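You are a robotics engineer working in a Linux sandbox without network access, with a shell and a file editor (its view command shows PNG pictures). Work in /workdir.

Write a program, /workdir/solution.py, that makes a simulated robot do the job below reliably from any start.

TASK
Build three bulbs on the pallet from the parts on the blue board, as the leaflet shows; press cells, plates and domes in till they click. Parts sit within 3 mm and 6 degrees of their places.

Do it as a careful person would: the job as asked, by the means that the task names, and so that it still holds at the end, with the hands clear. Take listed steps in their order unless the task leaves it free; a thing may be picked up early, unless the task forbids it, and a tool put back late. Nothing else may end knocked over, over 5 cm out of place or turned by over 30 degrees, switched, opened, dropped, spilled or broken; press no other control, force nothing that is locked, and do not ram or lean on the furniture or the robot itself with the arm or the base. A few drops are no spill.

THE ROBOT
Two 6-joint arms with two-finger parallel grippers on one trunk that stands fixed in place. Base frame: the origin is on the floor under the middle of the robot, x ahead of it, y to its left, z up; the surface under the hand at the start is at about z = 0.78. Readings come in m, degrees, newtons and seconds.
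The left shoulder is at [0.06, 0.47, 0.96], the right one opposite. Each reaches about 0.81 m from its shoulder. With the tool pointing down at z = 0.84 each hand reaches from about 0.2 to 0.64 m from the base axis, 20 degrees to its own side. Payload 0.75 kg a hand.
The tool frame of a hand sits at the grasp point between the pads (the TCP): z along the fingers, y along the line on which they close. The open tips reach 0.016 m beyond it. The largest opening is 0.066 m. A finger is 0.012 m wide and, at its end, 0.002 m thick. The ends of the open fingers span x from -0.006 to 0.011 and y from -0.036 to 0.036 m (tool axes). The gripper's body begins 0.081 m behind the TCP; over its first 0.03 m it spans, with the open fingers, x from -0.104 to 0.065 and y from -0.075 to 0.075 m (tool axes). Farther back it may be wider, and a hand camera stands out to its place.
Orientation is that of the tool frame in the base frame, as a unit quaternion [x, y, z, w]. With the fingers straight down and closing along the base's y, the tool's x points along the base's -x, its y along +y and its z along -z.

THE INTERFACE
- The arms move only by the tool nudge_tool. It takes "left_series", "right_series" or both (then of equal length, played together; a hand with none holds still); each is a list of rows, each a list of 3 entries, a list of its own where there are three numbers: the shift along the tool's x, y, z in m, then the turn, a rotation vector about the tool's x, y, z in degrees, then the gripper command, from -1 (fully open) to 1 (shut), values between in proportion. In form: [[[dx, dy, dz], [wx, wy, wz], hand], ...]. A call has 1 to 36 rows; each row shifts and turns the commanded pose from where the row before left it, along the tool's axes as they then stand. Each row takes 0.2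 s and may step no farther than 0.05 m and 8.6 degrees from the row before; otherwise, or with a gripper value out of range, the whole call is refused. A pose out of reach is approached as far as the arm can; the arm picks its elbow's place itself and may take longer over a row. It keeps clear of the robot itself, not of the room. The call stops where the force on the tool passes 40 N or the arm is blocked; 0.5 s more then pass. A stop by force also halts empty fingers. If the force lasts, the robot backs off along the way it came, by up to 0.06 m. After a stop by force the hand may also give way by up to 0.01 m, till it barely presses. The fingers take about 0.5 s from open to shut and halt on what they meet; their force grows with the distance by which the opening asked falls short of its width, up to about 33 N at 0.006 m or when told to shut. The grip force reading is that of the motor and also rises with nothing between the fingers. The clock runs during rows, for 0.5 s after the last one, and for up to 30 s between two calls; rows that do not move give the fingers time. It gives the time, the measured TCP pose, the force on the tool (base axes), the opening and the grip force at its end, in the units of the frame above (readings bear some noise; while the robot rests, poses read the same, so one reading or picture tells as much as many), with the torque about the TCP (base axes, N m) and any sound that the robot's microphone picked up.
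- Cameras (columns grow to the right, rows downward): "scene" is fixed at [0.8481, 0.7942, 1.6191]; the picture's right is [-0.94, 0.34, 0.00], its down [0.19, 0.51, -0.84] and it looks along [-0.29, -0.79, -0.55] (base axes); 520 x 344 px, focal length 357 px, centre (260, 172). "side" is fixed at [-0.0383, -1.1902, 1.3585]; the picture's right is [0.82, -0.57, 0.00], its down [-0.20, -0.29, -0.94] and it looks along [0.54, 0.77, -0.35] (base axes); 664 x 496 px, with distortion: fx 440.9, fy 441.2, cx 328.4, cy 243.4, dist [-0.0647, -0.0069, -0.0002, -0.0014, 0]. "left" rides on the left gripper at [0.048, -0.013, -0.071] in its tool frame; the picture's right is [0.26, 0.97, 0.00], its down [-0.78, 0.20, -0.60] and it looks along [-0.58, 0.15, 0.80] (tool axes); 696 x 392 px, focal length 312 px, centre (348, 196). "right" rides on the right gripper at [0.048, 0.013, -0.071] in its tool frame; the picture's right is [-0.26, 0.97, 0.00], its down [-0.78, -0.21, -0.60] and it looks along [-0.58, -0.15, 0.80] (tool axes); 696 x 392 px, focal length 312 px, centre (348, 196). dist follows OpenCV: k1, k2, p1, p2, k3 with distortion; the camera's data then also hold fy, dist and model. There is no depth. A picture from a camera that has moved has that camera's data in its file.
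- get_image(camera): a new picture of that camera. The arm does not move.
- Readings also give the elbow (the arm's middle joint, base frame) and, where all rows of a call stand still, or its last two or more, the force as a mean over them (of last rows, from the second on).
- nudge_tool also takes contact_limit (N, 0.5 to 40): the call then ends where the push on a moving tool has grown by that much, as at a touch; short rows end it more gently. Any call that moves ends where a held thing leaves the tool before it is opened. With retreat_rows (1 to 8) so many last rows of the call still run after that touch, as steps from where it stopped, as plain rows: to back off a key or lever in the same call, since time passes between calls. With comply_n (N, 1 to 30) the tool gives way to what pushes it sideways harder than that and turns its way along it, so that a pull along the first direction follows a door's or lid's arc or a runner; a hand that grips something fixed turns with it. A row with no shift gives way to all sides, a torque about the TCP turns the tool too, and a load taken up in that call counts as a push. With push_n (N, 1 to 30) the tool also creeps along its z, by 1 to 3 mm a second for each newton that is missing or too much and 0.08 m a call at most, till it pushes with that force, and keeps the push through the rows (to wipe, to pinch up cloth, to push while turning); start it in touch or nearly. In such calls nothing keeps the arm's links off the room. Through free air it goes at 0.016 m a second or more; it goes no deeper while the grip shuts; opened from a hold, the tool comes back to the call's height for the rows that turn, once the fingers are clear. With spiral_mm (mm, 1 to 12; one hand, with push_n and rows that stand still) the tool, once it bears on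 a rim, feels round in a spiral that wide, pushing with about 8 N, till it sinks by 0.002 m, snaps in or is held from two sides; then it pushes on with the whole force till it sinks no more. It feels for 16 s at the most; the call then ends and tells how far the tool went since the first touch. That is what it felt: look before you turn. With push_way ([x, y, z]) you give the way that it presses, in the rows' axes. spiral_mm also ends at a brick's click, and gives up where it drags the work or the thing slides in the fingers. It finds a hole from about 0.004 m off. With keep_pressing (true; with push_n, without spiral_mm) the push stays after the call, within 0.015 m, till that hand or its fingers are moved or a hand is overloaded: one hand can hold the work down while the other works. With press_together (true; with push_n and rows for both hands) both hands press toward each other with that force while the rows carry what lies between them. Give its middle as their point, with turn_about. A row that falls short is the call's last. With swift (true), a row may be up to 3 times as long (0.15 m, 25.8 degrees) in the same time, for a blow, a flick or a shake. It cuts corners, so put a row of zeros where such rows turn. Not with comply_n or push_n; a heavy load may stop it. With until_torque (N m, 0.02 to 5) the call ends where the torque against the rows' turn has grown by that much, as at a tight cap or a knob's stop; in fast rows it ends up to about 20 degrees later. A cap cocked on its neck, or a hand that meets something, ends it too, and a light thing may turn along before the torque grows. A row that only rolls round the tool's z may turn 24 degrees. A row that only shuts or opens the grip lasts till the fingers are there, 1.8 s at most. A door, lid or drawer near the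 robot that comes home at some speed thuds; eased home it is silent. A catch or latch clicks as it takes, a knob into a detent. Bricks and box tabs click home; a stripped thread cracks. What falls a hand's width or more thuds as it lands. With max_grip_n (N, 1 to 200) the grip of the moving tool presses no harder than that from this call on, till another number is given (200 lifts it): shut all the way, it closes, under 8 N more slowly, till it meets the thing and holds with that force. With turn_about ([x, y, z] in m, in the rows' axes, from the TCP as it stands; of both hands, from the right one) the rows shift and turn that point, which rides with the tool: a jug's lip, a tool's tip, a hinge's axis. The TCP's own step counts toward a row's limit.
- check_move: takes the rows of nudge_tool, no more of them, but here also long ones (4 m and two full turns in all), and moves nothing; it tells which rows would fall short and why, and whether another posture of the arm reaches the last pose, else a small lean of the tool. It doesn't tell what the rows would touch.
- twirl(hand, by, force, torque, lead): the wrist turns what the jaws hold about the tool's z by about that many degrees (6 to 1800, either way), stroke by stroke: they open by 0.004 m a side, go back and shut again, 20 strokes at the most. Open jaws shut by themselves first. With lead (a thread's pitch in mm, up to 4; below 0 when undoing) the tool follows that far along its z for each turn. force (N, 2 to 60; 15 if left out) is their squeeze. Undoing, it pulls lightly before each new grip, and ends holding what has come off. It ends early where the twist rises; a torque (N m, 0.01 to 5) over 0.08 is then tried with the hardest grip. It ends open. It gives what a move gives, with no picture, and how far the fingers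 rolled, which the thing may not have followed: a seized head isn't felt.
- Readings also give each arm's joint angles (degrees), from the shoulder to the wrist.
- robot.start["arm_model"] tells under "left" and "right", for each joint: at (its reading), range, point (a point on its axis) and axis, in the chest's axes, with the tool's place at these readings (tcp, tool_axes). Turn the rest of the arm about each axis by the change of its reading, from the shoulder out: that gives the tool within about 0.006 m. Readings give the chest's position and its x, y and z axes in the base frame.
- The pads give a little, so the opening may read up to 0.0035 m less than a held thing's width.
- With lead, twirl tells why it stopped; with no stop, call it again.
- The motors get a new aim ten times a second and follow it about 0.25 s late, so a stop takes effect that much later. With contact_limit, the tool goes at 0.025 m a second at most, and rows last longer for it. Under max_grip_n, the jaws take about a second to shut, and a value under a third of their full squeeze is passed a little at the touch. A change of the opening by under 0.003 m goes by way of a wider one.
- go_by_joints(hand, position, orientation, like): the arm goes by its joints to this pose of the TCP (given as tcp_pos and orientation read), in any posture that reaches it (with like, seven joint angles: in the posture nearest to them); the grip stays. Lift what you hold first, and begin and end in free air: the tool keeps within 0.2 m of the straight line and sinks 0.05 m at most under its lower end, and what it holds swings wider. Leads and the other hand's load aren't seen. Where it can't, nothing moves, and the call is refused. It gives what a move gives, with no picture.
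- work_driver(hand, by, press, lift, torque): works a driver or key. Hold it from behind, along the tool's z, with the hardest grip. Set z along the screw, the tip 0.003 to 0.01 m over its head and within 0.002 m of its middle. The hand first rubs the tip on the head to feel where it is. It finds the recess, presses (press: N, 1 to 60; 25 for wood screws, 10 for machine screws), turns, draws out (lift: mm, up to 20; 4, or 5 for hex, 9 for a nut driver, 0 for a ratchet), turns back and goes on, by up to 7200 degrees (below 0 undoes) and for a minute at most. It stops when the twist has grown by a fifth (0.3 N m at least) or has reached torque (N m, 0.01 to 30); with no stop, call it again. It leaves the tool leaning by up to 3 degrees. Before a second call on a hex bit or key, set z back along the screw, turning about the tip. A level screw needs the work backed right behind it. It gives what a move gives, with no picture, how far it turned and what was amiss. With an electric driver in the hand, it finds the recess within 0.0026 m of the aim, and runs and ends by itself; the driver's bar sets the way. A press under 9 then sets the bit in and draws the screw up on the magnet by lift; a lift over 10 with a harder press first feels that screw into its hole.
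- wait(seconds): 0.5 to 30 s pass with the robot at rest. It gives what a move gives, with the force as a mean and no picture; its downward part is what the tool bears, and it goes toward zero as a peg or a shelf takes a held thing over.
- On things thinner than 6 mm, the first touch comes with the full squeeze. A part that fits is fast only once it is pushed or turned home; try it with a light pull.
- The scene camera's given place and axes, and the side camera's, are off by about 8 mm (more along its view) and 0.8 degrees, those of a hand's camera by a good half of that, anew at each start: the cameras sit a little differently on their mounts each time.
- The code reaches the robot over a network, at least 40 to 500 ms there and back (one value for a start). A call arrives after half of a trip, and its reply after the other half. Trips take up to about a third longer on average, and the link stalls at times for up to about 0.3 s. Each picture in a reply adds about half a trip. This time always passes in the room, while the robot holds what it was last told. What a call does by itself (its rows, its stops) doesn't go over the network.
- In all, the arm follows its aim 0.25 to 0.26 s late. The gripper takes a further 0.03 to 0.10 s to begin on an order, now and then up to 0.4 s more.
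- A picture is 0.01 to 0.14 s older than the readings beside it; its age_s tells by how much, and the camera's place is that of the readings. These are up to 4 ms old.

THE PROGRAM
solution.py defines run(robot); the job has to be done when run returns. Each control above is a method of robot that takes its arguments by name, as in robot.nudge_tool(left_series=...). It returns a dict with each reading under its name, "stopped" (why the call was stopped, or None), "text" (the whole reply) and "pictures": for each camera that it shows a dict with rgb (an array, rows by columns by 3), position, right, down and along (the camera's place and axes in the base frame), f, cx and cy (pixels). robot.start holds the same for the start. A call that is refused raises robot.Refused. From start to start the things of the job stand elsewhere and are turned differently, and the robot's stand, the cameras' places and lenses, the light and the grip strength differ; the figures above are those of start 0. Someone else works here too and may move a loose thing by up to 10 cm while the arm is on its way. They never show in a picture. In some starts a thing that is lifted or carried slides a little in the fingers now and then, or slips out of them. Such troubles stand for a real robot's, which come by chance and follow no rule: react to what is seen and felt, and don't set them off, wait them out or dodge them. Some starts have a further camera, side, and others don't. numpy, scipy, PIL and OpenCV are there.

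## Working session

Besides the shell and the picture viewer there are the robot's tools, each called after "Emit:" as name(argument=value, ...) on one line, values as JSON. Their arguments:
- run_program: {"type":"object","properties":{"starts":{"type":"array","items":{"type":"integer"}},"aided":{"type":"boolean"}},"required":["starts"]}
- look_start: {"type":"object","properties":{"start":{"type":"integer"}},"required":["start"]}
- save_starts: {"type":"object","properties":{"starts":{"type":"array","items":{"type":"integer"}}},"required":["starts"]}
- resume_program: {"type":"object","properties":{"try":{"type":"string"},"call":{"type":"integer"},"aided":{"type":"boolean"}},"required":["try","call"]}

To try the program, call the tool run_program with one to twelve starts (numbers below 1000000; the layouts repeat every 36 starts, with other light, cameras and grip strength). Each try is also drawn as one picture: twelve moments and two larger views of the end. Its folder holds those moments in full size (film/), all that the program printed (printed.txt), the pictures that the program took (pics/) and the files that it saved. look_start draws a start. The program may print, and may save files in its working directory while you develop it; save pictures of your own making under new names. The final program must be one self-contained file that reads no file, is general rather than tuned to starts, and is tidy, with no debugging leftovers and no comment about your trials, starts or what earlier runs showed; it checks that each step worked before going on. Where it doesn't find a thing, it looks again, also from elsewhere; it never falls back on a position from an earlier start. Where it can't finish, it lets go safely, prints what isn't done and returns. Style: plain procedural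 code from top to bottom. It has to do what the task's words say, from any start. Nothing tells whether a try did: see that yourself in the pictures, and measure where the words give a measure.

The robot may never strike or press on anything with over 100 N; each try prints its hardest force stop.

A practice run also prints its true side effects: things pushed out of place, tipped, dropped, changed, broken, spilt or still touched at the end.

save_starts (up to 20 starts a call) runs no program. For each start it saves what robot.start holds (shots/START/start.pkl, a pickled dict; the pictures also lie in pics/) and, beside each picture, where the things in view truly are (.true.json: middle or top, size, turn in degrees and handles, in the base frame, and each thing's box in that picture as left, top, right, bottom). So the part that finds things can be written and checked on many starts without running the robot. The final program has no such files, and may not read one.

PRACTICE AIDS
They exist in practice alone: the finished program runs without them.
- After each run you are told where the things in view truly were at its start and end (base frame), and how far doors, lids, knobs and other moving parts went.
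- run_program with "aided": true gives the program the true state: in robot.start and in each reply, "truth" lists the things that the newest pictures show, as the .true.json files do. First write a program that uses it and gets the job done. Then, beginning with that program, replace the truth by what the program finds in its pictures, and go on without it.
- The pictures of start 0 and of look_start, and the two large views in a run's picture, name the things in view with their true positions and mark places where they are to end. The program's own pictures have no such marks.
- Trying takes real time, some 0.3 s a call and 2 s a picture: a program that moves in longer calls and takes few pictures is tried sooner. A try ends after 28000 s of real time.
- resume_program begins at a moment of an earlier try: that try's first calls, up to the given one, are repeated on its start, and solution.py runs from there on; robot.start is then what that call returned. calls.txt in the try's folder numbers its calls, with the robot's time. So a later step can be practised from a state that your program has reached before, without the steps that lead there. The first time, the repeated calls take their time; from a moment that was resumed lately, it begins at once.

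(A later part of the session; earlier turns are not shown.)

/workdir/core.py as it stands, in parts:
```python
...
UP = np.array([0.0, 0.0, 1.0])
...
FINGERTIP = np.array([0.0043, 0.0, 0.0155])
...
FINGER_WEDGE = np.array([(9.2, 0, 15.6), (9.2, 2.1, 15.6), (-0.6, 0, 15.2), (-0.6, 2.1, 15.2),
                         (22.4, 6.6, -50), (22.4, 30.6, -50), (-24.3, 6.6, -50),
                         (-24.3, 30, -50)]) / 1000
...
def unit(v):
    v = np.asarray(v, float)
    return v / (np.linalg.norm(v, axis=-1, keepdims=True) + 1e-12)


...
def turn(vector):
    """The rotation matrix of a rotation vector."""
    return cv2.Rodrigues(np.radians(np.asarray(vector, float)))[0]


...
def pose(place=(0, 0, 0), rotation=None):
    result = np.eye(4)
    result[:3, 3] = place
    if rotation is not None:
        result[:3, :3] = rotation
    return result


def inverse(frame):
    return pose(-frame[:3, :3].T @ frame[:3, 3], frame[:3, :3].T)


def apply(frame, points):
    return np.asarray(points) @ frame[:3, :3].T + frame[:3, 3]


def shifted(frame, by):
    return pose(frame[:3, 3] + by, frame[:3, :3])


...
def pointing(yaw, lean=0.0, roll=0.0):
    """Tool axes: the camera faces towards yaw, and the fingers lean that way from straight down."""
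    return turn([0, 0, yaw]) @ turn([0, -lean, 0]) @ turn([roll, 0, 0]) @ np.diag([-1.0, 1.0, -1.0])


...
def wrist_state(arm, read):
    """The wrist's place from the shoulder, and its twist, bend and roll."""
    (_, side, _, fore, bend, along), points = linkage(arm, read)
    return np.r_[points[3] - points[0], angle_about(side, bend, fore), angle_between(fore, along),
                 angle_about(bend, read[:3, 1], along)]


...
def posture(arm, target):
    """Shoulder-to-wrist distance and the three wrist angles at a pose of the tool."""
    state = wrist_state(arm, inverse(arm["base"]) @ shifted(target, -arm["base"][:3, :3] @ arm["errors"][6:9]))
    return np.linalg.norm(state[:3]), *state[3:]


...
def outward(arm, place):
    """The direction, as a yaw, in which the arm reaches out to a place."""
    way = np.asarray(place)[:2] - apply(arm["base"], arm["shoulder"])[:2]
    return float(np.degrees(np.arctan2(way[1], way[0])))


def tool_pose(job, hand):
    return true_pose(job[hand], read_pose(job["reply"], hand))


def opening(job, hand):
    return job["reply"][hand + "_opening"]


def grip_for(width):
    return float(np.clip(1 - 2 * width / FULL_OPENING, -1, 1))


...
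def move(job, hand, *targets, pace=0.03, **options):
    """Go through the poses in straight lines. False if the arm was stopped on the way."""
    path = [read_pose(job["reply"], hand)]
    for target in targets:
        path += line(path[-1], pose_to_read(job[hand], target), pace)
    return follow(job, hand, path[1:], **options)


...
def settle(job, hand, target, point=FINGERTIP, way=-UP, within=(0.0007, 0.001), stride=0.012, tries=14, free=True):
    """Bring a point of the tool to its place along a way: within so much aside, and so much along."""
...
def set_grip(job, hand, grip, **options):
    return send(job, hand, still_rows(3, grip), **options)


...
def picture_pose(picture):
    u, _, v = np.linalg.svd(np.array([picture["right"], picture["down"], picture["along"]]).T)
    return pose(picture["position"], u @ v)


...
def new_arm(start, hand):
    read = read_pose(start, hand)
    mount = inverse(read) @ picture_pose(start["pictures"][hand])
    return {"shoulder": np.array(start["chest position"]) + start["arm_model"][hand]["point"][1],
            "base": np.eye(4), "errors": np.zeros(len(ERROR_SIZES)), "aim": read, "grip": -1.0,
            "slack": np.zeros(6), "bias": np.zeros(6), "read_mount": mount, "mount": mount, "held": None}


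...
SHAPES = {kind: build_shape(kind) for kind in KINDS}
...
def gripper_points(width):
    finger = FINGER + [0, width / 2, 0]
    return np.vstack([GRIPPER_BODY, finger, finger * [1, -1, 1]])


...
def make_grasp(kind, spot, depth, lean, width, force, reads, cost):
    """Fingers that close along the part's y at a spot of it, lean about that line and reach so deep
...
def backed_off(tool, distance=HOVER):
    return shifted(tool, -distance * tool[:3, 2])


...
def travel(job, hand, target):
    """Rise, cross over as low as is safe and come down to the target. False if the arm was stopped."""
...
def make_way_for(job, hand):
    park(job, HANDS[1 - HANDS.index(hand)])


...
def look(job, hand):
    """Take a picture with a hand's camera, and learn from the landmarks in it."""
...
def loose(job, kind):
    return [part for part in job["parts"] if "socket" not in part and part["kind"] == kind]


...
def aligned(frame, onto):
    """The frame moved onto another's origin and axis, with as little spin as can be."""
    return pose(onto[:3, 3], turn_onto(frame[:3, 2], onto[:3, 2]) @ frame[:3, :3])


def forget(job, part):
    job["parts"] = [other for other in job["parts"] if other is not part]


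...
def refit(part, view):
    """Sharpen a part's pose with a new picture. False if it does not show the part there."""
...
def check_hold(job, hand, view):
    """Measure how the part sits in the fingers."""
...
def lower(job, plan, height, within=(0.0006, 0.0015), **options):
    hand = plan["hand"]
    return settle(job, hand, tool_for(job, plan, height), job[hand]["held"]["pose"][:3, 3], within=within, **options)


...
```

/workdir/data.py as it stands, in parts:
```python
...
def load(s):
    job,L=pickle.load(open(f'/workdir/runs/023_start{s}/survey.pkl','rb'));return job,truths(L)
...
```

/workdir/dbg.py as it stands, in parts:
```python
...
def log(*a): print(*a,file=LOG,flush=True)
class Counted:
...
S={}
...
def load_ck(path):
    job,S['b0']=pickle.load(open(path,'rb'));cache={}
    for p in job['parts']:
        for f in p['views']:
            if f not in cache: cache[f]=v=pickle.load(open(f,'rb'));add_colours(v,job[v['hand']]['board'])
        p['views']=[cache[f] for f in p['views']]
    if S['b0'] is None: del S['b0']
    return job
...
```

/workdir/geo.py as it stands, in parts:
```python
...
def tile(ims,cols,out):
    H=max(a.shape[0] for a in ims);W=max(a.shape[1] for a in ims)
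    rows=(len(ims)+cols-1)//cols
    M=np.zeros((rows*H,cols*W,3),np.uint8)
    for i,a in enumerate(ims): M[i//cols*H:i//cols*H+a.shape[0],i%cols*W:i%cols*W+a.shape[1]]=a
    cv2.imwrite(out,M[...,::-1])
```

```bash
cd /workdir && ls runs/024_start0/pics | head -70 | tr '\n' ' '; cat mont.py; cut -c1-200 runs/024_start9/log.txt | grep -v "look pic"
```

```text
000_left.json 000_left.png 000_right.json 000_right.png 000_scene.json 000_scene.png 000_side.json 000_side.png 004_left.json 004_left.png 006_left.json 006_left.png 009_left.json 009_left.png 011_left.json 011_left.png 014_left.json 014_left.png 016_left.json 016_left.png 019_left.json 019_left.png 021_left.json 021_left.png 026_right.json 026_right.png 029_right.json 029_right.png 031_right.json 031_right.png 034_right.json 034_right.png 036_right.json 036_right.png 039_right.json 039_right.png 041_right.json 041_right.png 044_right.json 044_right.png 046_right.json 046_right.png 049_right.json 049_right.png 051_right.json 051_right.png 054_right.json 054_right.png 059_left.json 059_left.png 079_left.json 079_left.png 082_left.json 082_left.png 084_left.json 084_left.png 086_left.json 086_left.png 089_left.json 089_left.png 091_left.json 091_left.png 094_left.json 094_left.png 099_right.json 099_right.png 101_right.json 101_right.png 103_right.json 103_right.png import cv2,sys,numpy as np
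def mont(files,out,cols=2,s=1.0,rot=False):
    ims=[]
    for f in files:
        a=cv2.imread(f)
        if rot: a=cv2.rotate(a,cv2.ROTATE_180)
        a=cv2.resize(a,None,fx=s,fy=s,interpolation=cv2.INTER_CUBIC if s>1 else cv2.INTER_AREA)
        cv2.putText(a,f.split('/')[-1][:-4],(3,14),0,0.5,(0,255,255),1); ims.append(a)
    H=max(a.shape[0] for a in ims);W=max(a.shape[1] for a in ims)
    rows=(len(ims)+cols-1)//cols
    M=np.zeros((rows*H,cols*W,3),np.uint8)
    for i,a in enumerate(ims): M[i//cols*H:i//cols*H+a.shape[0],i%cols*W:i%cols*W+a.shape[1]]=a
    cv2.imwrite(out,M)
if __name__=='__main__':
    mont(sys.argv[4:],sys.argv[1],int(sys.argv[2]),float(sys.argv[3]))
stock h [ 62 210] t0 m1.01 | h [ 56 355] t0 m1.01 | h [-55 285] t0 m1.00 | c [-113  129] t0 m1.11 | c [-94  28] t1 m1.04 | c [-132  299] t1 m0.98 | p [ -36 -116] t12 m0.99 | p [-101 -236] t14 m0.96 | 
STEP call 44 t 84 cpu 9
  PLAN left housing w18 lean 30 cost 2.7 from [ 55.9 354.6 788.8] t0 to 0 wrist [411.5  35.9  39.1 -73.1] [549.0 -13.9  49.0  27.8]
    refit housing True merit 1.02 moved [ 0.1  0.2 -0.3  0.1 -0.1 -0.0] foot [ 56.0 354.8 788.5] err [-0.0 -0.3  0.4] tilt 0.1/0 foot 788
    settle True 5 calls miss [ 0.3  1.0 -0.3 -0.2 -0.0 -0.4] z 857.8
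    grip 0.6
  picked False
STEP call 55 t 115 cpu 10
stock h [-55 285] t0 m1.03 | h [ 62 210] t0 m1.01 | h [ 55 356] t0 m0.98 | c [-113  129] t0 m1.12 | c [-94  28] t0 m1.02 | p [-70 -35] t0 m0.99 | p [ -36 -116] t12 m0.98 | p [-101 -236] t14 m0.98 | d 
  PLAN left housing w18 lean 30 cost 2.6 from [ 54.6 355.6 789.1] t0 to 0 wrist [408.9  36.4  38.8 -73.7] [548.4 -13.9  48.9  27.8]
    refit housing True merit 0.98 moved [ 0.3  0.2 -0.5  0.1  0.0  0.0] foot [ 54.9 355.8 788.7] err [-0.2 -0.2  0.6] tilt 0.1/0 foot 788
    settle True 8 calls miss [-0.5  0.6 -0.2 -0.4 -0.1 -0.2] z 857.8
    grip 2.2
    hold merit 0.07 seen 164 open 1.5 moved [0.0 0.0 0.0 0.0 0.0 0.0] err [2.3 7.8 6.0] tilt 0.4/11 foot 811
  picked True
    hold merit 0.07 seen 165 open 1.5 moved [0.0 0.0 0.0 0.0 0.0 0.0] err [8.7 0.0 7.3] tilt 0.4/12 foot 847
      call 118 nudge_tool {} stopped: stopped in row 2 (left hand): the force on the tool passed its limit at 40 N (the readings are from after the stop); the commanded pose is now the measured one he
    settle False 8 calls miss [ 8.0 -3.3 13.6 -1.2 -0.2  0.5] z 812.4
    settle False 4 calls miss [4.5 1.3 0.0 0.1 0.3 0.0] z 814.0
    refit housing False merit 0.00 moved [0.0 0.0 0.0 0.0 0.0 0.0] foot [ 58.0  95.0 813.0] err [ 4.0 -1.0 -7.1] tilt 0.0/18 foot 809
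STEP call 125 t 251 cpu 17
stock h [-55 285] t0 m1.01 | h [ 62 210] t0 m1.01 | c [-113  129] t0 m1.13 | c [-94  28] t0 m1.06 | c [-132  299] t1 m1.02 | p [ -36 -116] t12 m0.98 | p [-70 -35] t0 m0.98 | p [-101 -237] t14 m0.94 | 
  PLAN right housing w18 lean 42 cost 3.1 from [-55.2 285.2 788.3] t0 to 1 wrist [523.2  34.9  31.7 -50.8] [433.8 -53.3  44.1  92.2]
    refit housing True merit 0.98 moved [-0.1  0.1 -0.1  0.0 -0.0 -0.0] foot [-55.3 285.4 788.2] err [-0.2  0.2  0.2] tilt 0.3/0 foot 788
    settle True 7 calls miss [-0.3  0.4 -0.3  0.0 -0.4 -0.3] z 858.1
    grip 2.4
      call 175 nudge_tool {} stopped: stopped in row 7 (right hand): the held thing left the tool; the commanded pose is now the measured one heard: None
  picked False
STEP call 177 t 357 cpu 22
stock h [-55 285] t0 m1.02 | h [ 62 210] t0 m1.00 | c [-113  129] t0 m1.13 | c [-94  28] t0 m1.00 | p [-70 -35] t0 m0.99 | p [-101 -236] t14 m0.97 | p [ -36 -116] t12 m0.97 | d [  11 -272] t1 m1.09 | 
  PLAN right housing w18 lean 42 cost 3.1 from [-55.1 284.8 788.7] t0 to 1 wrist [524.0  33.7  32.0 -49.8] [433.7 -53.3  44.0  92.3]
    refit housing True merit 0.97 moved [-0.1  0.3 -0.3  0.3  0.0  0.0] foot [-55.2 285.1 788.3] err [-0.2 -0.0  0.3] tilt 0.2/0 foot 788
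    settle True 6 calls miss [ 0.3  0.2 -0.5  0.4 -0.3 -0.1] z 858.3
    grip 1.7
    hold merit 0.24 seen 114 open 1.3 moved [0.0 0.0 0.0 0.0 0.0 0.0] err [ 4.3 -0.7  3.7] tilt 0.1/8 foot 818
  picked True
    hold merit 0.13 seen 110 open 1.3 moved [0.0 0.0 0.0 0.0 0.0 0.0] err [-1.1 -6.0  5.0] tilt 1.0/11 foot 855
    settle True 8 calls miss [-0.5  0.0  0.6 -0.4 -0.0  0.1] z 825.4
    settle False 4 calls miss [ 0.1 -1.4 -0.4 -0.1  0.9 -0.6] z 814.4
    refit housing True merit 0.79 moved [ 0.6  0.2  0.5 -0.1 -0.6 -0.0] foot [ 58.6   0.2 813.5] err [0.2 0.3 0.4] tilt 0.6/0 foot 813
STEP call 245 t 496 cpu 32
stock h [ 62 210] t0 m0.99 | c [-113  129] t0 m1.11 | c [-94  28] t0 m1.03 | c [-132  299] t0 m1.03 | p [ -36 -116] t11 m0.97 | p [-70 -35] t0 m0.97 | p [-101 -237] t14 m0.97 | d [ 128 -338] t13 m1.10
  PLAN right housing w18 lean 30 cost 2.9 from [ 62.0 210.2 788.7] t0 to 2 wrist [553.6   2.2  44.6  -4.4] [391.5 -33.8  38.3  67.3]
    refit housing True merit 0.98 moved [ 0.3  0.1 -0.2  0.1 -0.2 -0.0] foot [ 62.2 210.3 788.4] err [0.0 0.2 0.4] tilt 0.4/0 foot 788
    settle True 8 calls miss [-0.3  0.5 -0.0  0.3 -0.0 -0.1] z 857.4
    grip 2.2
      call 297 nudge_tool {} stopped: stopped in row 7 (right hand): the held thing left the tool; the commanded pose is now the measured one heard: None
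  picked False
STEP call 299 t 608 cpu 38
stock h [-17 248] t73 m0.97 | c [-113  129] t0 m1.15 | c [-94  28] t0 m1.01 | p [-70 -35] t0 m1.00 | p [ -36 -116] t12 m0.97 | p [-101 -236] t14 m0.96 | d [ 128 -338] t13 m1.10 | d [  11 -272] t1 m1.0
  PLAN right housing w18 lean 30 cost 4.6 from [ 17.0 251.0 801.1] t73 to 2 wrist [540.3 -55.8  44.8 -52.8] [388.0  33.2  36.9 -64.6]
    refit housing True merit 0.95 moved [ 0.2 -0.1 -0.4 -0.0 -0.0 -0.0] foot [ 17.2 250.9 800.7] err [-0.0 -0.3  0.2] tilt 72.9/73 foot 757
    settle True 4 calls miss [-0.3  0.2 -1.0  0.0 -0.1 -0.1] z 838.1
    grip 1.7
    hold merit 0.01 seen 109 open 1.7 moved [0.0 0.0 0.0 0.0 0.0 0.0] err [-10.3  -8.2  -6.2] tilt 72.9/80 foot 807
  picked True
      call 350 nudge_tool {} stopped: stopped in row 8 (right hand): the held thing left the tool; the commanded pose is now the measured one heard: None
STEP call 350 t 729 cpu 55
stock h [ 16 239] t73 m0.99 | c [-113  129] t0 m1.13 | c [-94  28] t0 m1.07 | c [-132  299] t0 m1.03 | p [-70 -35] t0 m0.98 | p [ -36 -116] t12 m0.97 | p [-101 -237] t14 m0.95 | d [ 128 -338] t13 m1.1
  PLAN left housing w62 lean 75 cost 12.1 from [ 13.0 272.9 801.0] t73 to [-100.0  230.0  788.0] wrist [513.9  -2.4  64.3  38.4] [ 450.2   71.0   85.8 -142.6]
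    refit housing True merit 0.97 moved [ 0.1  0.0 -0.4 -0.1 -0.0  0.0] foot [ 13.1 273.0 800.7] err [ 0.7 -0.3  0.3] tilt 72.8/73 foot 756
    settle True 8 calls miss [ 0.2 -0.1 -0.2  0.2  0.3 -0.0] z 810.7
    grip 47.2
    hold merit 0.86 seen 81 open 47.2 moved [-0.5  0.2 -0.3  0.8  0.3  0.7] err [ 0.6  0.5 -0.2] tilt 73.6/73 foot 796
  picked True
    hold merit 0.53 seen 79 open 47.2 moved [-0.5 -0.1 -0.3 -0.1  0.4 -0.0] err [1.6 0.4 0.4] tilt 0.6/1 foot 829
    settle False 14 calls miss [ -0.8   4.5 -34.9   3.5   0.1  -0.0] z 826.9
    settle False 3 calls miss [ -0.3   3.9 -38.8   3.5  -0.2  -0.2] z 826.3
    refit housing False merit 0.00 moved [0.0 0.0 0.0 0.0 0.0 0.0] foot [-100.0  230.0  788.0] err [ 39.0   9.0 -64.1] tilt 0.0/8 foot 846
STEP call 428 t 899 cpu 76
      call 430 nudge_tool {} stopped: None heard: thud
stock h [-61 483] t180 m0.79 | c [-113  129] t0 m1.19 | c [-94  28] t0 m1.01 | p [-70 -35] t0 m1.00 | p [ -36 -116] t12 m0.98 | p [-101 -236] t14 m0.96 | d [  11 -272] t1 m1.09 | d [ 128 -338] t12 m1.
```

```bash
cd /workdir && ls runs/024_start9/film; tail -60 runs/024_start9/calls.txt | cut -c1-150 | sed -n '1,6p'; python - <<'E'
import glob
print([f[-13:-4] for f in sorted(glob.glob('runs/024_start9/pics/*.png'))[-26:]])
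E
```

```text
00_0s.png
01_45s.png
02_76s.png
03_121s.png
04_176s.png
05_228s.png
06_324s.png
07_407s.png
08_564s.png
09_796s.png
10_886s.png
11_1013s.png
409 869.1 s nudge_tool
410 870.9 s nudge_tool
411 872.6 s nudge_tool
412 874.5 s nudge_tool
413 876.2 s nudge_tool
414 878.0 s nudge_tool
['433_right', '435_right', '437_right', '439_right', '/443_left', '/454_left', '/457_left', '/478_left', '/481_left', '/483_left', '/485_left', '/487_left', '/489_left', '/491_left', '/493_left', '498_right', '500_right', '502_right', '504_right', '506_right', '508_right', '510_right', '512_right', '514_right', '516_right', '518_right']
```

View /workdir/runs/024_start9/film.png

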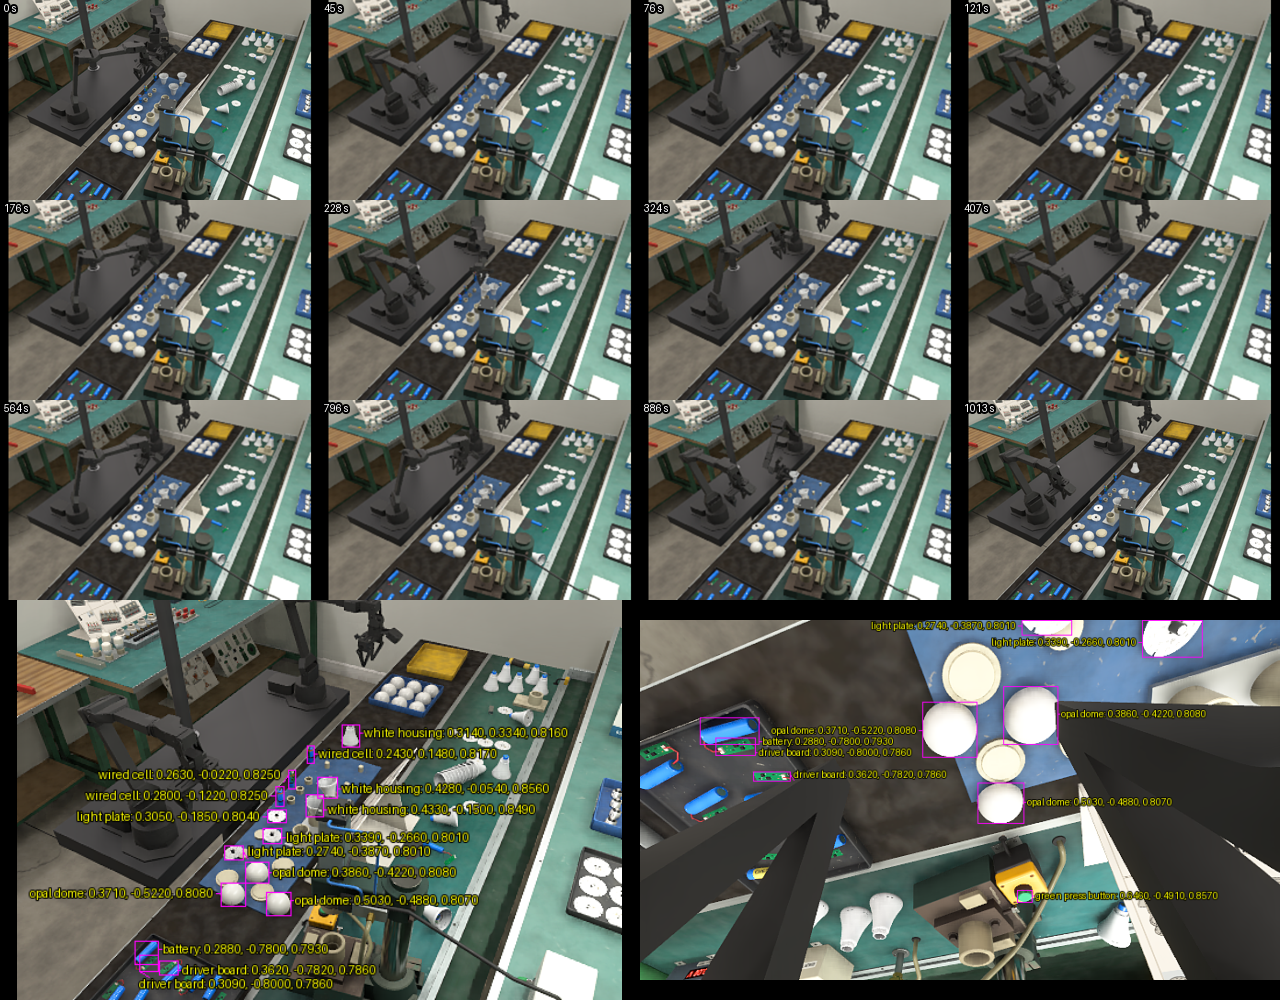

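```bash
cd /workdir && python - <<'E'
import cv2
a=cv2.imread('runs/024_start9/film/10_886s.png');print(a.shape)
H,W=a.shape[:2]
b=cv2.resize(a[int(H*.1):int(H*.7),int(W*.3):int(W*.7)],None,fx=3,fy=3,interpolation=cv2.INTER_CUBIC)
b=(255*(b/255.)**.6).astype('uint8')
c=cv2.imread('shots/9/pics/000_scene.png');c=(255*(cv2.resize(c,None,fx=1.6,fy=1.6)/255.)**.6).astype('uint8')
import geo;geo.tile([b[...,::-1],c[...,::-1]],2,'v/a.png')
E
```

```text
(400, 640, 3)
```

View /workdir/v/a.png

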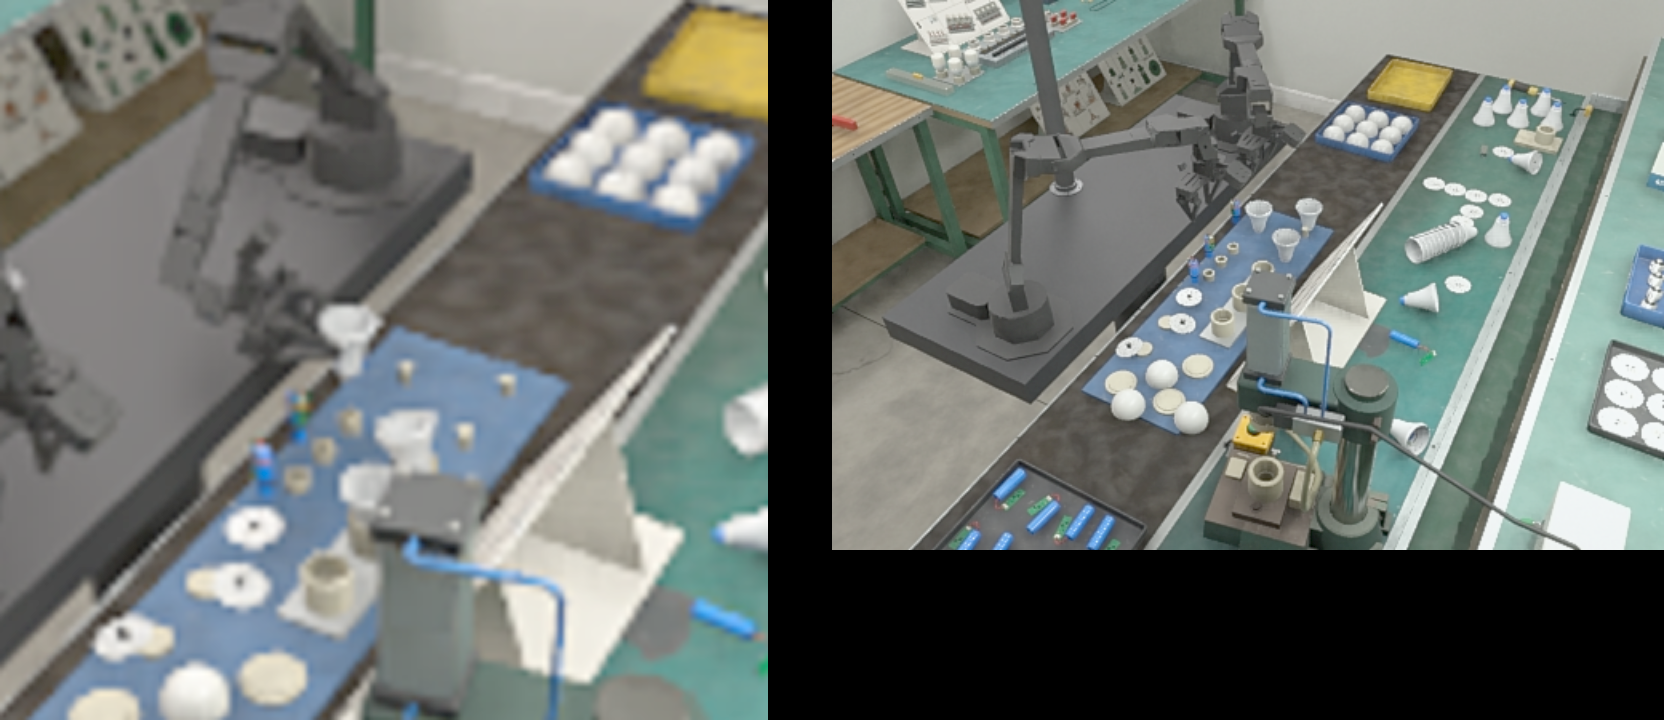

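```bash
cd /workdir
cat > t.py <<'E'
from core import *
import pickle
st=pickle.load(open('shots/9/start.pkl','rb'));P=st['pictures']['scene'];F=picture_pose(P)
for u,v,z in ((125.6,242.5,.834),(125.6,251,.795),(35,199,.834),(208,113,.834)):
    d=F[:3,:3]@[(u-P['cx'])/P['f'],(v-P['cy'])/P['f'],1];print(F[:3,3]+d*(z-F[2,3])/d[2])
# inside grasp geometry
d=np.linspace(0,1,131)[:,None]
E=np.vstack([(1-d)*FINGER_WEDGE[i]+d*FINGER_WEDGE[i+4] for i in (1,3)])
def inner(h): return np.where(h>.0719,1,np.where(h>.065,.0312,np.minimum(.026,np.interp(h,*SHAPES['housing']['corners'].T[::-1])-.003)))
for lean in (-45,-30,0,15,30,45,55):
  for hz in (.058,.052):
    A=pointing(0,lean);best=(0,)
    for x in np.arange(-.02,.025,.0005):
        p=apply(pose(np.array([x,0,hz])-A@FINGERTIP,A),E);r=inner(p[:,2])
        w=np.sqrt(np.maximum(r*r-p[:,0]**2,0))-abs(p[:,1])
        if w.min()>best[0]: best=(w.min(),x,p[np.argmin(w)])
    print(lean,hz,'open %.1f tipx %.1f'%(best[0]*2000,best[1]*1000),(best[2]*1000).round(1))
E
python t.py
```

```text
[ 0.1959456  -0.58317636  0.834     ]
[ 0.19113173 -0.58823823  0.795     ]
[-0.22278319 -0.58206909  0.834     ]
[0.00204558 0.18067767 0.834     ]
-45 0.058 open 11.6 tipx -20.0 [19.9 18.2 71.7]Traceback (most recent call last):
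  File "/workdir/t.py", line 17, in <module>
    print(lean,hz,'open %.1f tipx %.1f'%(best[0]*2000,best[1]*1000),(best[2]*1000).round(1))
                                                      ~~~~^^^
IndexError: tuple index out of range
```

```bash
cd /workdir && sed -i 's/best=(0,)/best=(-1,0,np.zeros(3))/; s/for hz in (.058,.052)/for hz in (.061,.058,.054)/' t.py && python t.py | tail -21
```

```text
-45 0.061 open 23.4 tipx -18.5 [-22.    2.1  64.4]
-45 0.058 open 11.6 tipx -20.0 [19.9 18.2 71.7]
-45 0.054 open -19.4 tipx -20.0 [28.6 22.1 71.7]
-30 0.061 open 38.6 tipx -10.0 [-13.8   2.8  64.8]
-30 0.058 open 34.3 tipx -12.0 [11.2 12.  71.6]
-30 0.054 open 27.5 tipx -15.0 [13.1 14.5 71.7]
0 0.061 open 43.1 tipx 0.5 [ 6.7  3.6 64.8]
0 0.058 open 40.1 tipx 0.0 [-6.3  5.2 65. ]
0 0.054 open 36.1 tipx -0.5 [ 8.2  6.6 64.8]
15 0.061 open 42.6 tipx 4.5 [ 9.3  3.  64.7]
15 0.058 open 39.3 tipx 5.0 [-3.8  6.  64.9]
15 0.054 open 35.4 tipx 5.5 [-5.2  7.8 64.6]
30 0.061 open 40.7 tipx 8.0 [-1.6  5.6 64.6]
30 0.058 open 37.0 tipx 10.0 [13.4  3.8 64.9]
30 0.054 open 31.8 tipx 12.0 [-4.1  9.8 65. ]
45 0.061 open 32.8 tipx 15.0 [18.3  2.1 64.7]
45 0.058 open 26.6 tipx 17.5 [-12.   15.5  71.9]
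45 0.054 open 17.0 tipx 20.0 [-15.5  18.5  71.8]
55 0.061 open 21.7 tipx 24.5 [-12.2  17.9  71.8]
55 0.058 open 4.2 tipx 23.0 [-20.8  21.2  71.9]
55 0.054 open -24.1 tipx 24.5 [-28.2  25.3  71.8]
```

```bash
cd /workdir && cat > solution.py <<'E'
import sys
sys.path.insert(0,'/workdir')
import dbg,core
from core import *
from dbg import log
def run(robot):
    job=dbg.load_ck('/workdir/runs/024_start0/ck_44.pkl');job['robot']=dbg.Counted(robot,44);dbg.S['job']=job
    H=loose(job,'housing')
    A,B,C=[min(H,key=lambda p:np.linalg.norm(p['pose'][:2,3]-xy)) for xy in ([.062,.21],[.174,.438],[-.094,.308])]
    for hand,part,lean,x,h in (('right',A,30,.010,.058),('right',C,42,.015,.059),('left',C,0,0,.058),('left',B,15,.005,.056),('left',A,30,.010,.056),('left',B,42,.015,.059),('left',C,-20,-.007,.058)):
        make_way_for(job,hand);arm=job[hand]
        g=make_grasp('housing',(x,0,h),0,lean,.002,0,(0,1),0)
        tool=pose(part['pose'][:3,3],turn([0,0,outward(arm,part['pose'][:3,3])+10]))@g['tool']
        log('TEST',hand,lean,h,posture(arm,tool))
        arm['grip']=grip_for(.002)
        travel(job,hand,shifted(backed_off(tool,.02),.025*UP));core.refit(part,core.look(job,hand))
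        frame=aligned(tool@inverse(g['tool']),part['pose']);tool=frame@g['tool']
        core.settle(job,hand,tool,way=unit(tool[:3,2]*.02-.025*UP),within=(.0015,.002),tries=8)
        set_grip(job,hand,-1.0);log('  open',opening(job,hand),job['reply'][hand+'_finger_force'])
        t=tool_pose(job,hand);arm['held']={'kind':'housing','pose':inverse(t)@frame,'grasp':dict(g,spot=UP*.065)}
        forget(job,part)
        ok=move(job,hand,shifted(t,.04*UP),pace=.007);log('  lifted',ok,opening(job,hand))
        core.check_hold(job,hand,core.look(job,hand))
        move(job,hand,shifted(t,[0,.03,.07]),shifted(t,[0,-.03,.07]),shifted(t,.045*UP),pace=.04)
        core.check_hold(job,hand,core.look(job,hand))
        plan={'hand':hand,'put':t,'target':part}
        lower(job,plan,part['pose'][2,3]+.027);lower(job,plan,part['pose'][2,3]+.001,within=(.002,.002),tries=5,free=False)
        arm['held']=None;set_grip(job,hand,grip_for(.002));move(job,hand,shifted(backed_off(t,.02),.025*UP),pace=.01)
        job['parts'].append(part);part['views']=[];core.refit(part,core.look(job,hand))
E
```

```text
(no output)
```

Emit:
resume_program(try="024_start0", call=44, aided=true)

```text
start 0: the program ran to its end; ended at 364 s after 218 calls; force stops 1, the hardest at 40 N; side effects: bk housing1 is still touched; picture: runs/025_start0/film.png
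truly, at the start (base frame, m): white housing middle [0.437, 0.06, 0.824], turned -90.0 degrees; white housing middle [0.55, 0.288, 0.816], turned -24.0 degrees; white housing middle [0.281, 0.158, 0.824], turned -33.0 degrees; wired cell middle [0.337, 0.035, 0.825], turned -16.0 degrees; light plate middle [0.273, -0.126, 0.795], turned 72.0 degrees; opal dome middle [0.437, -0.36, 0.815], turned -90.0 degrees; wired cell middle [0.285, 0.066, 0.825], turned -5.0 degrees; light plate middle [0.296, -0.277, 0.804], turned 16.0 degrees; opal dome middle [0.457, -0.531, 0.809], turned -35.0 degrees; wired cell middle [0.347, -0.08, 0.825], turned 59.0 degrees; light plate middle [0.305, -0.375, 0.804], turned 50.0 degrees; opal dome middle [0.293, -0.568, 0.8], turned 93.0 degrees; bulb pallet middle [0.433, -0.15, 0.816], turned -90.0 degrees; blue kit board middle [0.375, -0.15, 0.796], turned -90.0 degrees; bulb leaflet middle [0.612, -0.159, 0.913], turned -91.0 degrees
truly, at the end (base frame, m): white housing middle [0.289, -0.467, 1.034], turned -100.0 degrees; white housing middle [0.585, 0.325, 0.803], turned 45.0 degrees; white housing middle [0.207, 0.104, 0.824], turned -33.0 degrees; wired cell middle [0.273, -0.012, 0.825], turned -13.0 degrees; light plate middle [0.223, -0.176, 0.795], turned 77.0 degrees; opal dome middle [0.406, -0.396, 0.815], turned -85.0 degrees; wired cell middle [0.219, 0.014, 0.825], turned -3.0 degrees; light plate middle [0.259, -0.325, 0.804], turned 21.0 degrees; opal dome middle [0.442, -0.568, 0.808], turned -29.0 degrees; wired cell middle [0.31, -0.086, 0.8], turned 65.0 degrees; light plate middle [0.276, -0.423, 0.804], turned 55.0 degrees; opal dome middle [0.292, -0.611, 0.8], turned 109.0 degrees; bulb pallet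 middle [0.384, -0.188, 0.816], turned -85.0 degrees; blue kit board middle [0.326, -0.193, 0.796], turned -85.0 degrees; battery middle [0.288, -0.78, 0.793], turned -4.0 degrees; green press button middle [0.646, -0.491, 0.857], slid to -0.0 (shut 0.0, open 0.005)
truly, parts that move: green press button slides from 0 (shut) to 5 (open) mm: -0 at the start, -0 to -0 on the way, -0 at the end; driver board turns from 0 (shut) to 170 (open) degrees: -0 at the start, -0 to -0 on the way, -0 at the end; driver board turns from 0 (shut) to 170 (open) degrees: -0 at the start, -0 to -0 on the way, -0 at the end; driver board turns from 0 (shut) to 170 (open) degrees: -0 at the start, -0 to -0 on the way, -0 at the end
```

```bash
cd /workdir && cut -c1-170 runs/025*/log.txt | grep -v "look pic"
```

```text
TEST right 30 0.058 (np.float64(0.5652818319192331), np.float64(9.337596413785272), np.float64(47.46960018590532), np.float64(-18.382275062372315))
    refit housing True merit 0.98 moved [ 0.2  0.1 -0.3  0.2 -0.0  0.0] foot [ 62.3 210.3 788.3] err [0.2 0.1 0.2] tilt 0.3/0 foot 788
    settle True 4 calls miss [-0.2  0.5 -1.3 -0.0 -0.3 -0.0] z 847.7
  open 0.0402 0.1
  lifted True 0.0405
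    hold merit 0.68 seen 153 open 40.5 moved [ 0.7  2.9  0.6 -0.3  0.5 -0.0] err [0.4 0.5 0.1] tilt 0.3/1 foot 827
    hold merit 0.91 seen 153 open 40.8 moved [ 0.1 -0.1 -0.1 -0.3  0.0  0.0] err [0.6 0.4 0.7] tilt 0.6/1 foot 832
    settle False 14 calls miss [-0.9 -4.5 -8.2 -0.4  0.4 -0.3] z 823.5
    settle False 5 calls miss [-4.4 20.5 10.7  3.3 -1.8  1.1] z 778.6
    refit housing False merit 0.98 moved [0.0 0.0 0.0 0.0 0.0 0.0] foot [ 62.3 210.3 788.3] err [15.2  8.1 -1.8] tilt 0.3/12 foot 783
TEST right 42 0.059 (np.float64(0.5470738264614731), np.float64(19.0719388096292), np.float64(29.83840840686809), np.float64(-27.238325677732195))
      call 78 nudge_tool {} stopped: stopped in row 6 (right hand): the arm was blocked; the commanded pose is now the measured one heard: None
    refit housing False merit 0.92 moved [0.0 0.0 0.0 0.0 0.0 0.0] foot [-94.2 307.7 788.6] err [34.0 14.8  0.5] tilt 0.3/0 foot 788
      call 80 nudge_tool {} stopped: stopped in row 28 (right hand): the arm was blocked; the commanded pose is now the measured one heard: None
    settle False 1 calls miss [-141.2  114.5    7.1   15.7  -11.1   11.0] z 840.4
  open 0.066 0.1
  lifted True 0.066
    hold merit 0.04 seen 24 open 66.0 moved [0.0 0.0 0.0 0.0 0.0 0.0] err [31.9 11.2 23.5] tilt 1.5/0 foot 788
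    hold merit 0.18 seen 29 open 66.0 moved [0.0 0.0 0.0 0.0 0.0 0.0] err [34.2 38.5 67.0] tilt 0.6/0 foot 788
    settle False 14 calls miss [-0.0 -2.3 -0.9  1.2 -0.3 -0.1] z 816.5
    settle False 5 calls miss [ 1.7  1.6  2.0  1.0 -0.5 -0.1] z 787.6
    refit housing False merit 0.92 moved [0.0 0.0 0.0 0.0 0.0 0.0] foot [-94.2 307.7 788.6] err [34.0 14.8  0.5] tilt 0.3/0 foot 788
      call 108 nudge_tool {} stopped: stopped in row 4 (right hand): the arm was blocked; the commanded pose is now the measured one heard: None
TEST left 0 0.058 (np.float64(0.4020282384464371), np.float64(5.381255131713249e-15), np.float64(55.668891532717275), np.float64(-14.583899213889248))
    refit housing False merit 0.92 moved [0.0 0.0 0.0 0.0 0.0 0.0] foot [-94.2 307.7 788.6] err [50.0 17.8  0.5] tilt 0.3/0 foot 788
    settle True 5 calls miss [-0.4 -0.6  0.1 -0.4  0.6 -0.2] z 846.5
  open 0.0657 0.1
  lifted True 0.066
    hold merit 0.06 seen 149 open 66.0 moved [0.0 0.0 0.0 0.0 0.0 0.0] err [50.6 19.4 40.8] tilt 0.6/0 foot 788
    hold merit 0.09 seen 161 open 66.0 moved [0.0 0.0 0.0 0.0 0.0 0.0] err [51.5 21.5 48.1] tilt 0.4/0 foot 788
    settle False 14 calls miss [ 0.6 -0.7 -1.4  0.0 -0.1 -0.1] z 816.9
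    settle False 5 calls miss [-2.6  3.0 -2.9  0.8  0.5 -0.1] z 792.5
    refit housing False merit 0.92 moved [0.0 0.0 0.0 0.0 0.0 0.0] foot [-94.2 307.7 788.6] err [50.0 18.8  0.5] tilt 0.3/0 foot 788
      call 143 nudge_tool {} stopped: stopped in row 6 (right hand): the force on the tool passed its limit at 40 N (the readings are from after the stop); the commanded 
TEST left 15 0.056 (np.float64(0.48687385675666356), np.float64(5.02224046647194), np.float64(48.84662055732163), np.float64(-17.582376157190946))
    refit housing True merit 0.90 moved [ 0.5  0.2 -0.6 -0.1 -0.0 -0.0] foot [174.8 438.2 779.9] err [-0.2  0.2 -0.1] tilt 0.1/0 foot 780
    settle True 4 calls miss [-0.4  0.2 -1.3  0.2  0.3  0.1] z 837.2
  open 0.0405 0.0
  lifted True 0.0405
    hold merit 0.83 seen 157 open 40.5 moved [ 0.8  0.2  0.2  0.6 -0.1 -0.0] err [0.2 0.5 0.2] tilt 1.0/1 foot 817
    hold merit 0.68 seen 155 open 40.5 moved [ 0.0  0.0 -0.1  0.1 -0.1  0.0] err [0.8 0.4 0.3] tilt 1.0/1 foot 831
    settle True 12 calls miss [-0.1  0.0  0.6 -0.2  0.1  0.1] z 806.3
    settle True 3 calls miss [-0.1 -0.8 -1.5  0.0 -0.1 -0.2] z 782.4
    refit housing True merit 0.77 moved [ 1.7  1.3 -0.3  0.3 -0.6  0.0] foot [176.5 439.5 779.7] err [ 1.0  0.3 -0.4] tilt 0.8/0 foot 780
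TEST left 30 0.056 (np.float64(0.4740393875210689), np.float64(15.148101427223583), np.float64(31.830059294251463), np.float64(-26.89928451290849))
    refit housing False merit 0.98 moved [0.0 0.0 0.0 0.0 0.0 0.0] foot [ 62.3 210.3 788.3] err [230.2 -43.9   0.2] tilt 0.3/0 foot 788
    settle True 7 calls miss [ 0.5  0.1 -0.4  0.2 -0.2 -0.1] z 844.7
  open 0.0654 0.0
  lifted True 0.0654
    hold merit 0.13 seen 164 open 65.4 moved [0.0 0.0 0.0 0.0 0.0 0.0] err [230.5 -43.4  40.3] tilt 0.7/0 foot 788
    hold merit 0.15 seen 159 open 65.4 moved [0.0 0.0 0.0 0.0 0.0 0.0] err [233.7 -41.3  42.7] tilt 0.3/0 foot 788
    settle False 14 calls miss [ 0.7  0.9 -1.4  0.1 -0.1  0.0] z 816.7
    settle True 3 calls miss [-1.1 -0.5 -1.9  0.3  0.3 -0.3] z 791.2
    refit housing False merit 0.98 moved [0.0 0.0 0.0 0.0 0.0 0.0] foot [ 62.3 210.3 788.3] err [230.2 -43.9   0.2] tilt 0.3/0 foot 788
TEST left 42 0.059 (np.float64(0.4068748322705685), np.float64(59.98337992613297), np.float64(13.517170011670554), np.float64(-72.55045726146687))
    refit housing True merit 0.59 moved [ 0.3  0.6 -0.3 -0.2 -0.3 -0.0] foot [176.8 440.0 779.3] err [ 1.2  1.0 -0.7] tilt 1.0/0 foot 780
    settle True 4 calls miss [ 1.3 -1.0 -1.1 -0.2 -1.1  0.2] z 839.7
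  open 0.0444 0.1
  lifted True 0.0549
    hold merit 0.22 seen 155 open 54.9 moved [0.0 0.0 0.0 0.0 0.0 0.0] err [-3.8 -0.7  3.0] tilt 1.2/5 foot 811
    hold merit 0.19 seen 148 open 66.0 moved [0.0 0.0 0.0 0.0 0.0 0.0] err [-33.0 -37.1  60.2] tilt 1.1/73 foot 748
    settle True 11 calls miss [ 0.5  0.3  1.0  0.2  0.5 -0.1] z 805.3
    settle True 4 calls miss [ 0.1  1.6 -0.5 -0.1  0.2 -0.6] z 780.8
    refit housing False merit 0.59 moved [0.0 0.0 0.0 0.0 0.0 0.0] foot [176.8 440.0 779.3] err [-33.8 -35.0  12.3] tilt 1.0/73 foot 748
TEST left -20 0.058 (np.float64(0.4619729071349508), np.float64(-4.306512484608807), np.float64(79.77994432264447), np.float64(-10.981884263312429))
    refit housing False merit 0.92 moved [0.0 0.0 0.0 0.0 0.0 0.0] foot [-94.2 307.7 788.6] err [74.0 53.8  0.5] tilt 0.3/0 foot 788
    settle True 4 calls miss [-1.0 -0.3  0.1  0.2  0.2  0.1] z 846.5
  open 0.066 0.1
  lifted True 0.066
    hold merit 0.07 seen 142 open 66.0 moved [0.0 0.0 0.0 0.0 0.0 0.0] err [75.1 53.4 40.9] tilt 0.3/0 foot 788
    hold merit 0.03 seen 139 open 66.0 moved [0.0 0.0 0.0 0.0 0.0 0.0] err [74.8 55.9 48.8] tilt 0.2/0 foot 788
    settle True 7 calls miss [-0.3  0.0  1.2  0.2  0.2  0.1] z 814.4
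    settle False 5 calls miss [-2.9  1.7 -2.1  0.9  1.0 -0.4] z 791.7
    refit housing False merit 0.92 moved [0.0 0.0 0.0 0.0 0.0 0.0] foot [-94.2 307.7 788.6] err [74.0 53.8  0.5] tilt 0.3/0 foot 788
```

```bash
cd /workdir
cat > t.py <<'E'
from core import *
import json,pickle
np.set_printoptions(precision=3,suppress=True)
st=pickle.load(open('shots/9/start.pkl','rb'));arm=new_arm(st,'left')
P=json.load(open('runs/024_start9/pics/457_left.json'));print(P.keys())
read=picture_pose(P)@inverse(arm['read_mount']);p=apply(read,gripper_points(.047));print(read,wrist_state(arm,read))
q=p[p[:,0]<.195];print(q[np.argsort(q[:,2])[:4]], p[np.argsort(p[:,2])[:3]])
E
python t.py
```

```text
dict_keys(['position', 'right', 'down', 'along', 'f', 'cx', 'cy', 'age_s'])
[[-0.202 -0.217  0.955  0.261]
 [-0.018  0.976  0.218  0.071]
 [-0.979  0.027 -0.201  0.88 ]
 [ 0.     0.     0.     1.   ]] [   0.01    -0.442   -0.039   73.703   88.847 -137.867]
[[0.193 0.022 0.829]
 [0.19  0.039 0.829]
 [0.186 0.056 0.83 ]
 [0.182 0.073 0.83 ]] [[0.193 0.022 0.829]
 [0.19  0.039 0.829]
 [0.186 0.056 0.83 ]]
```

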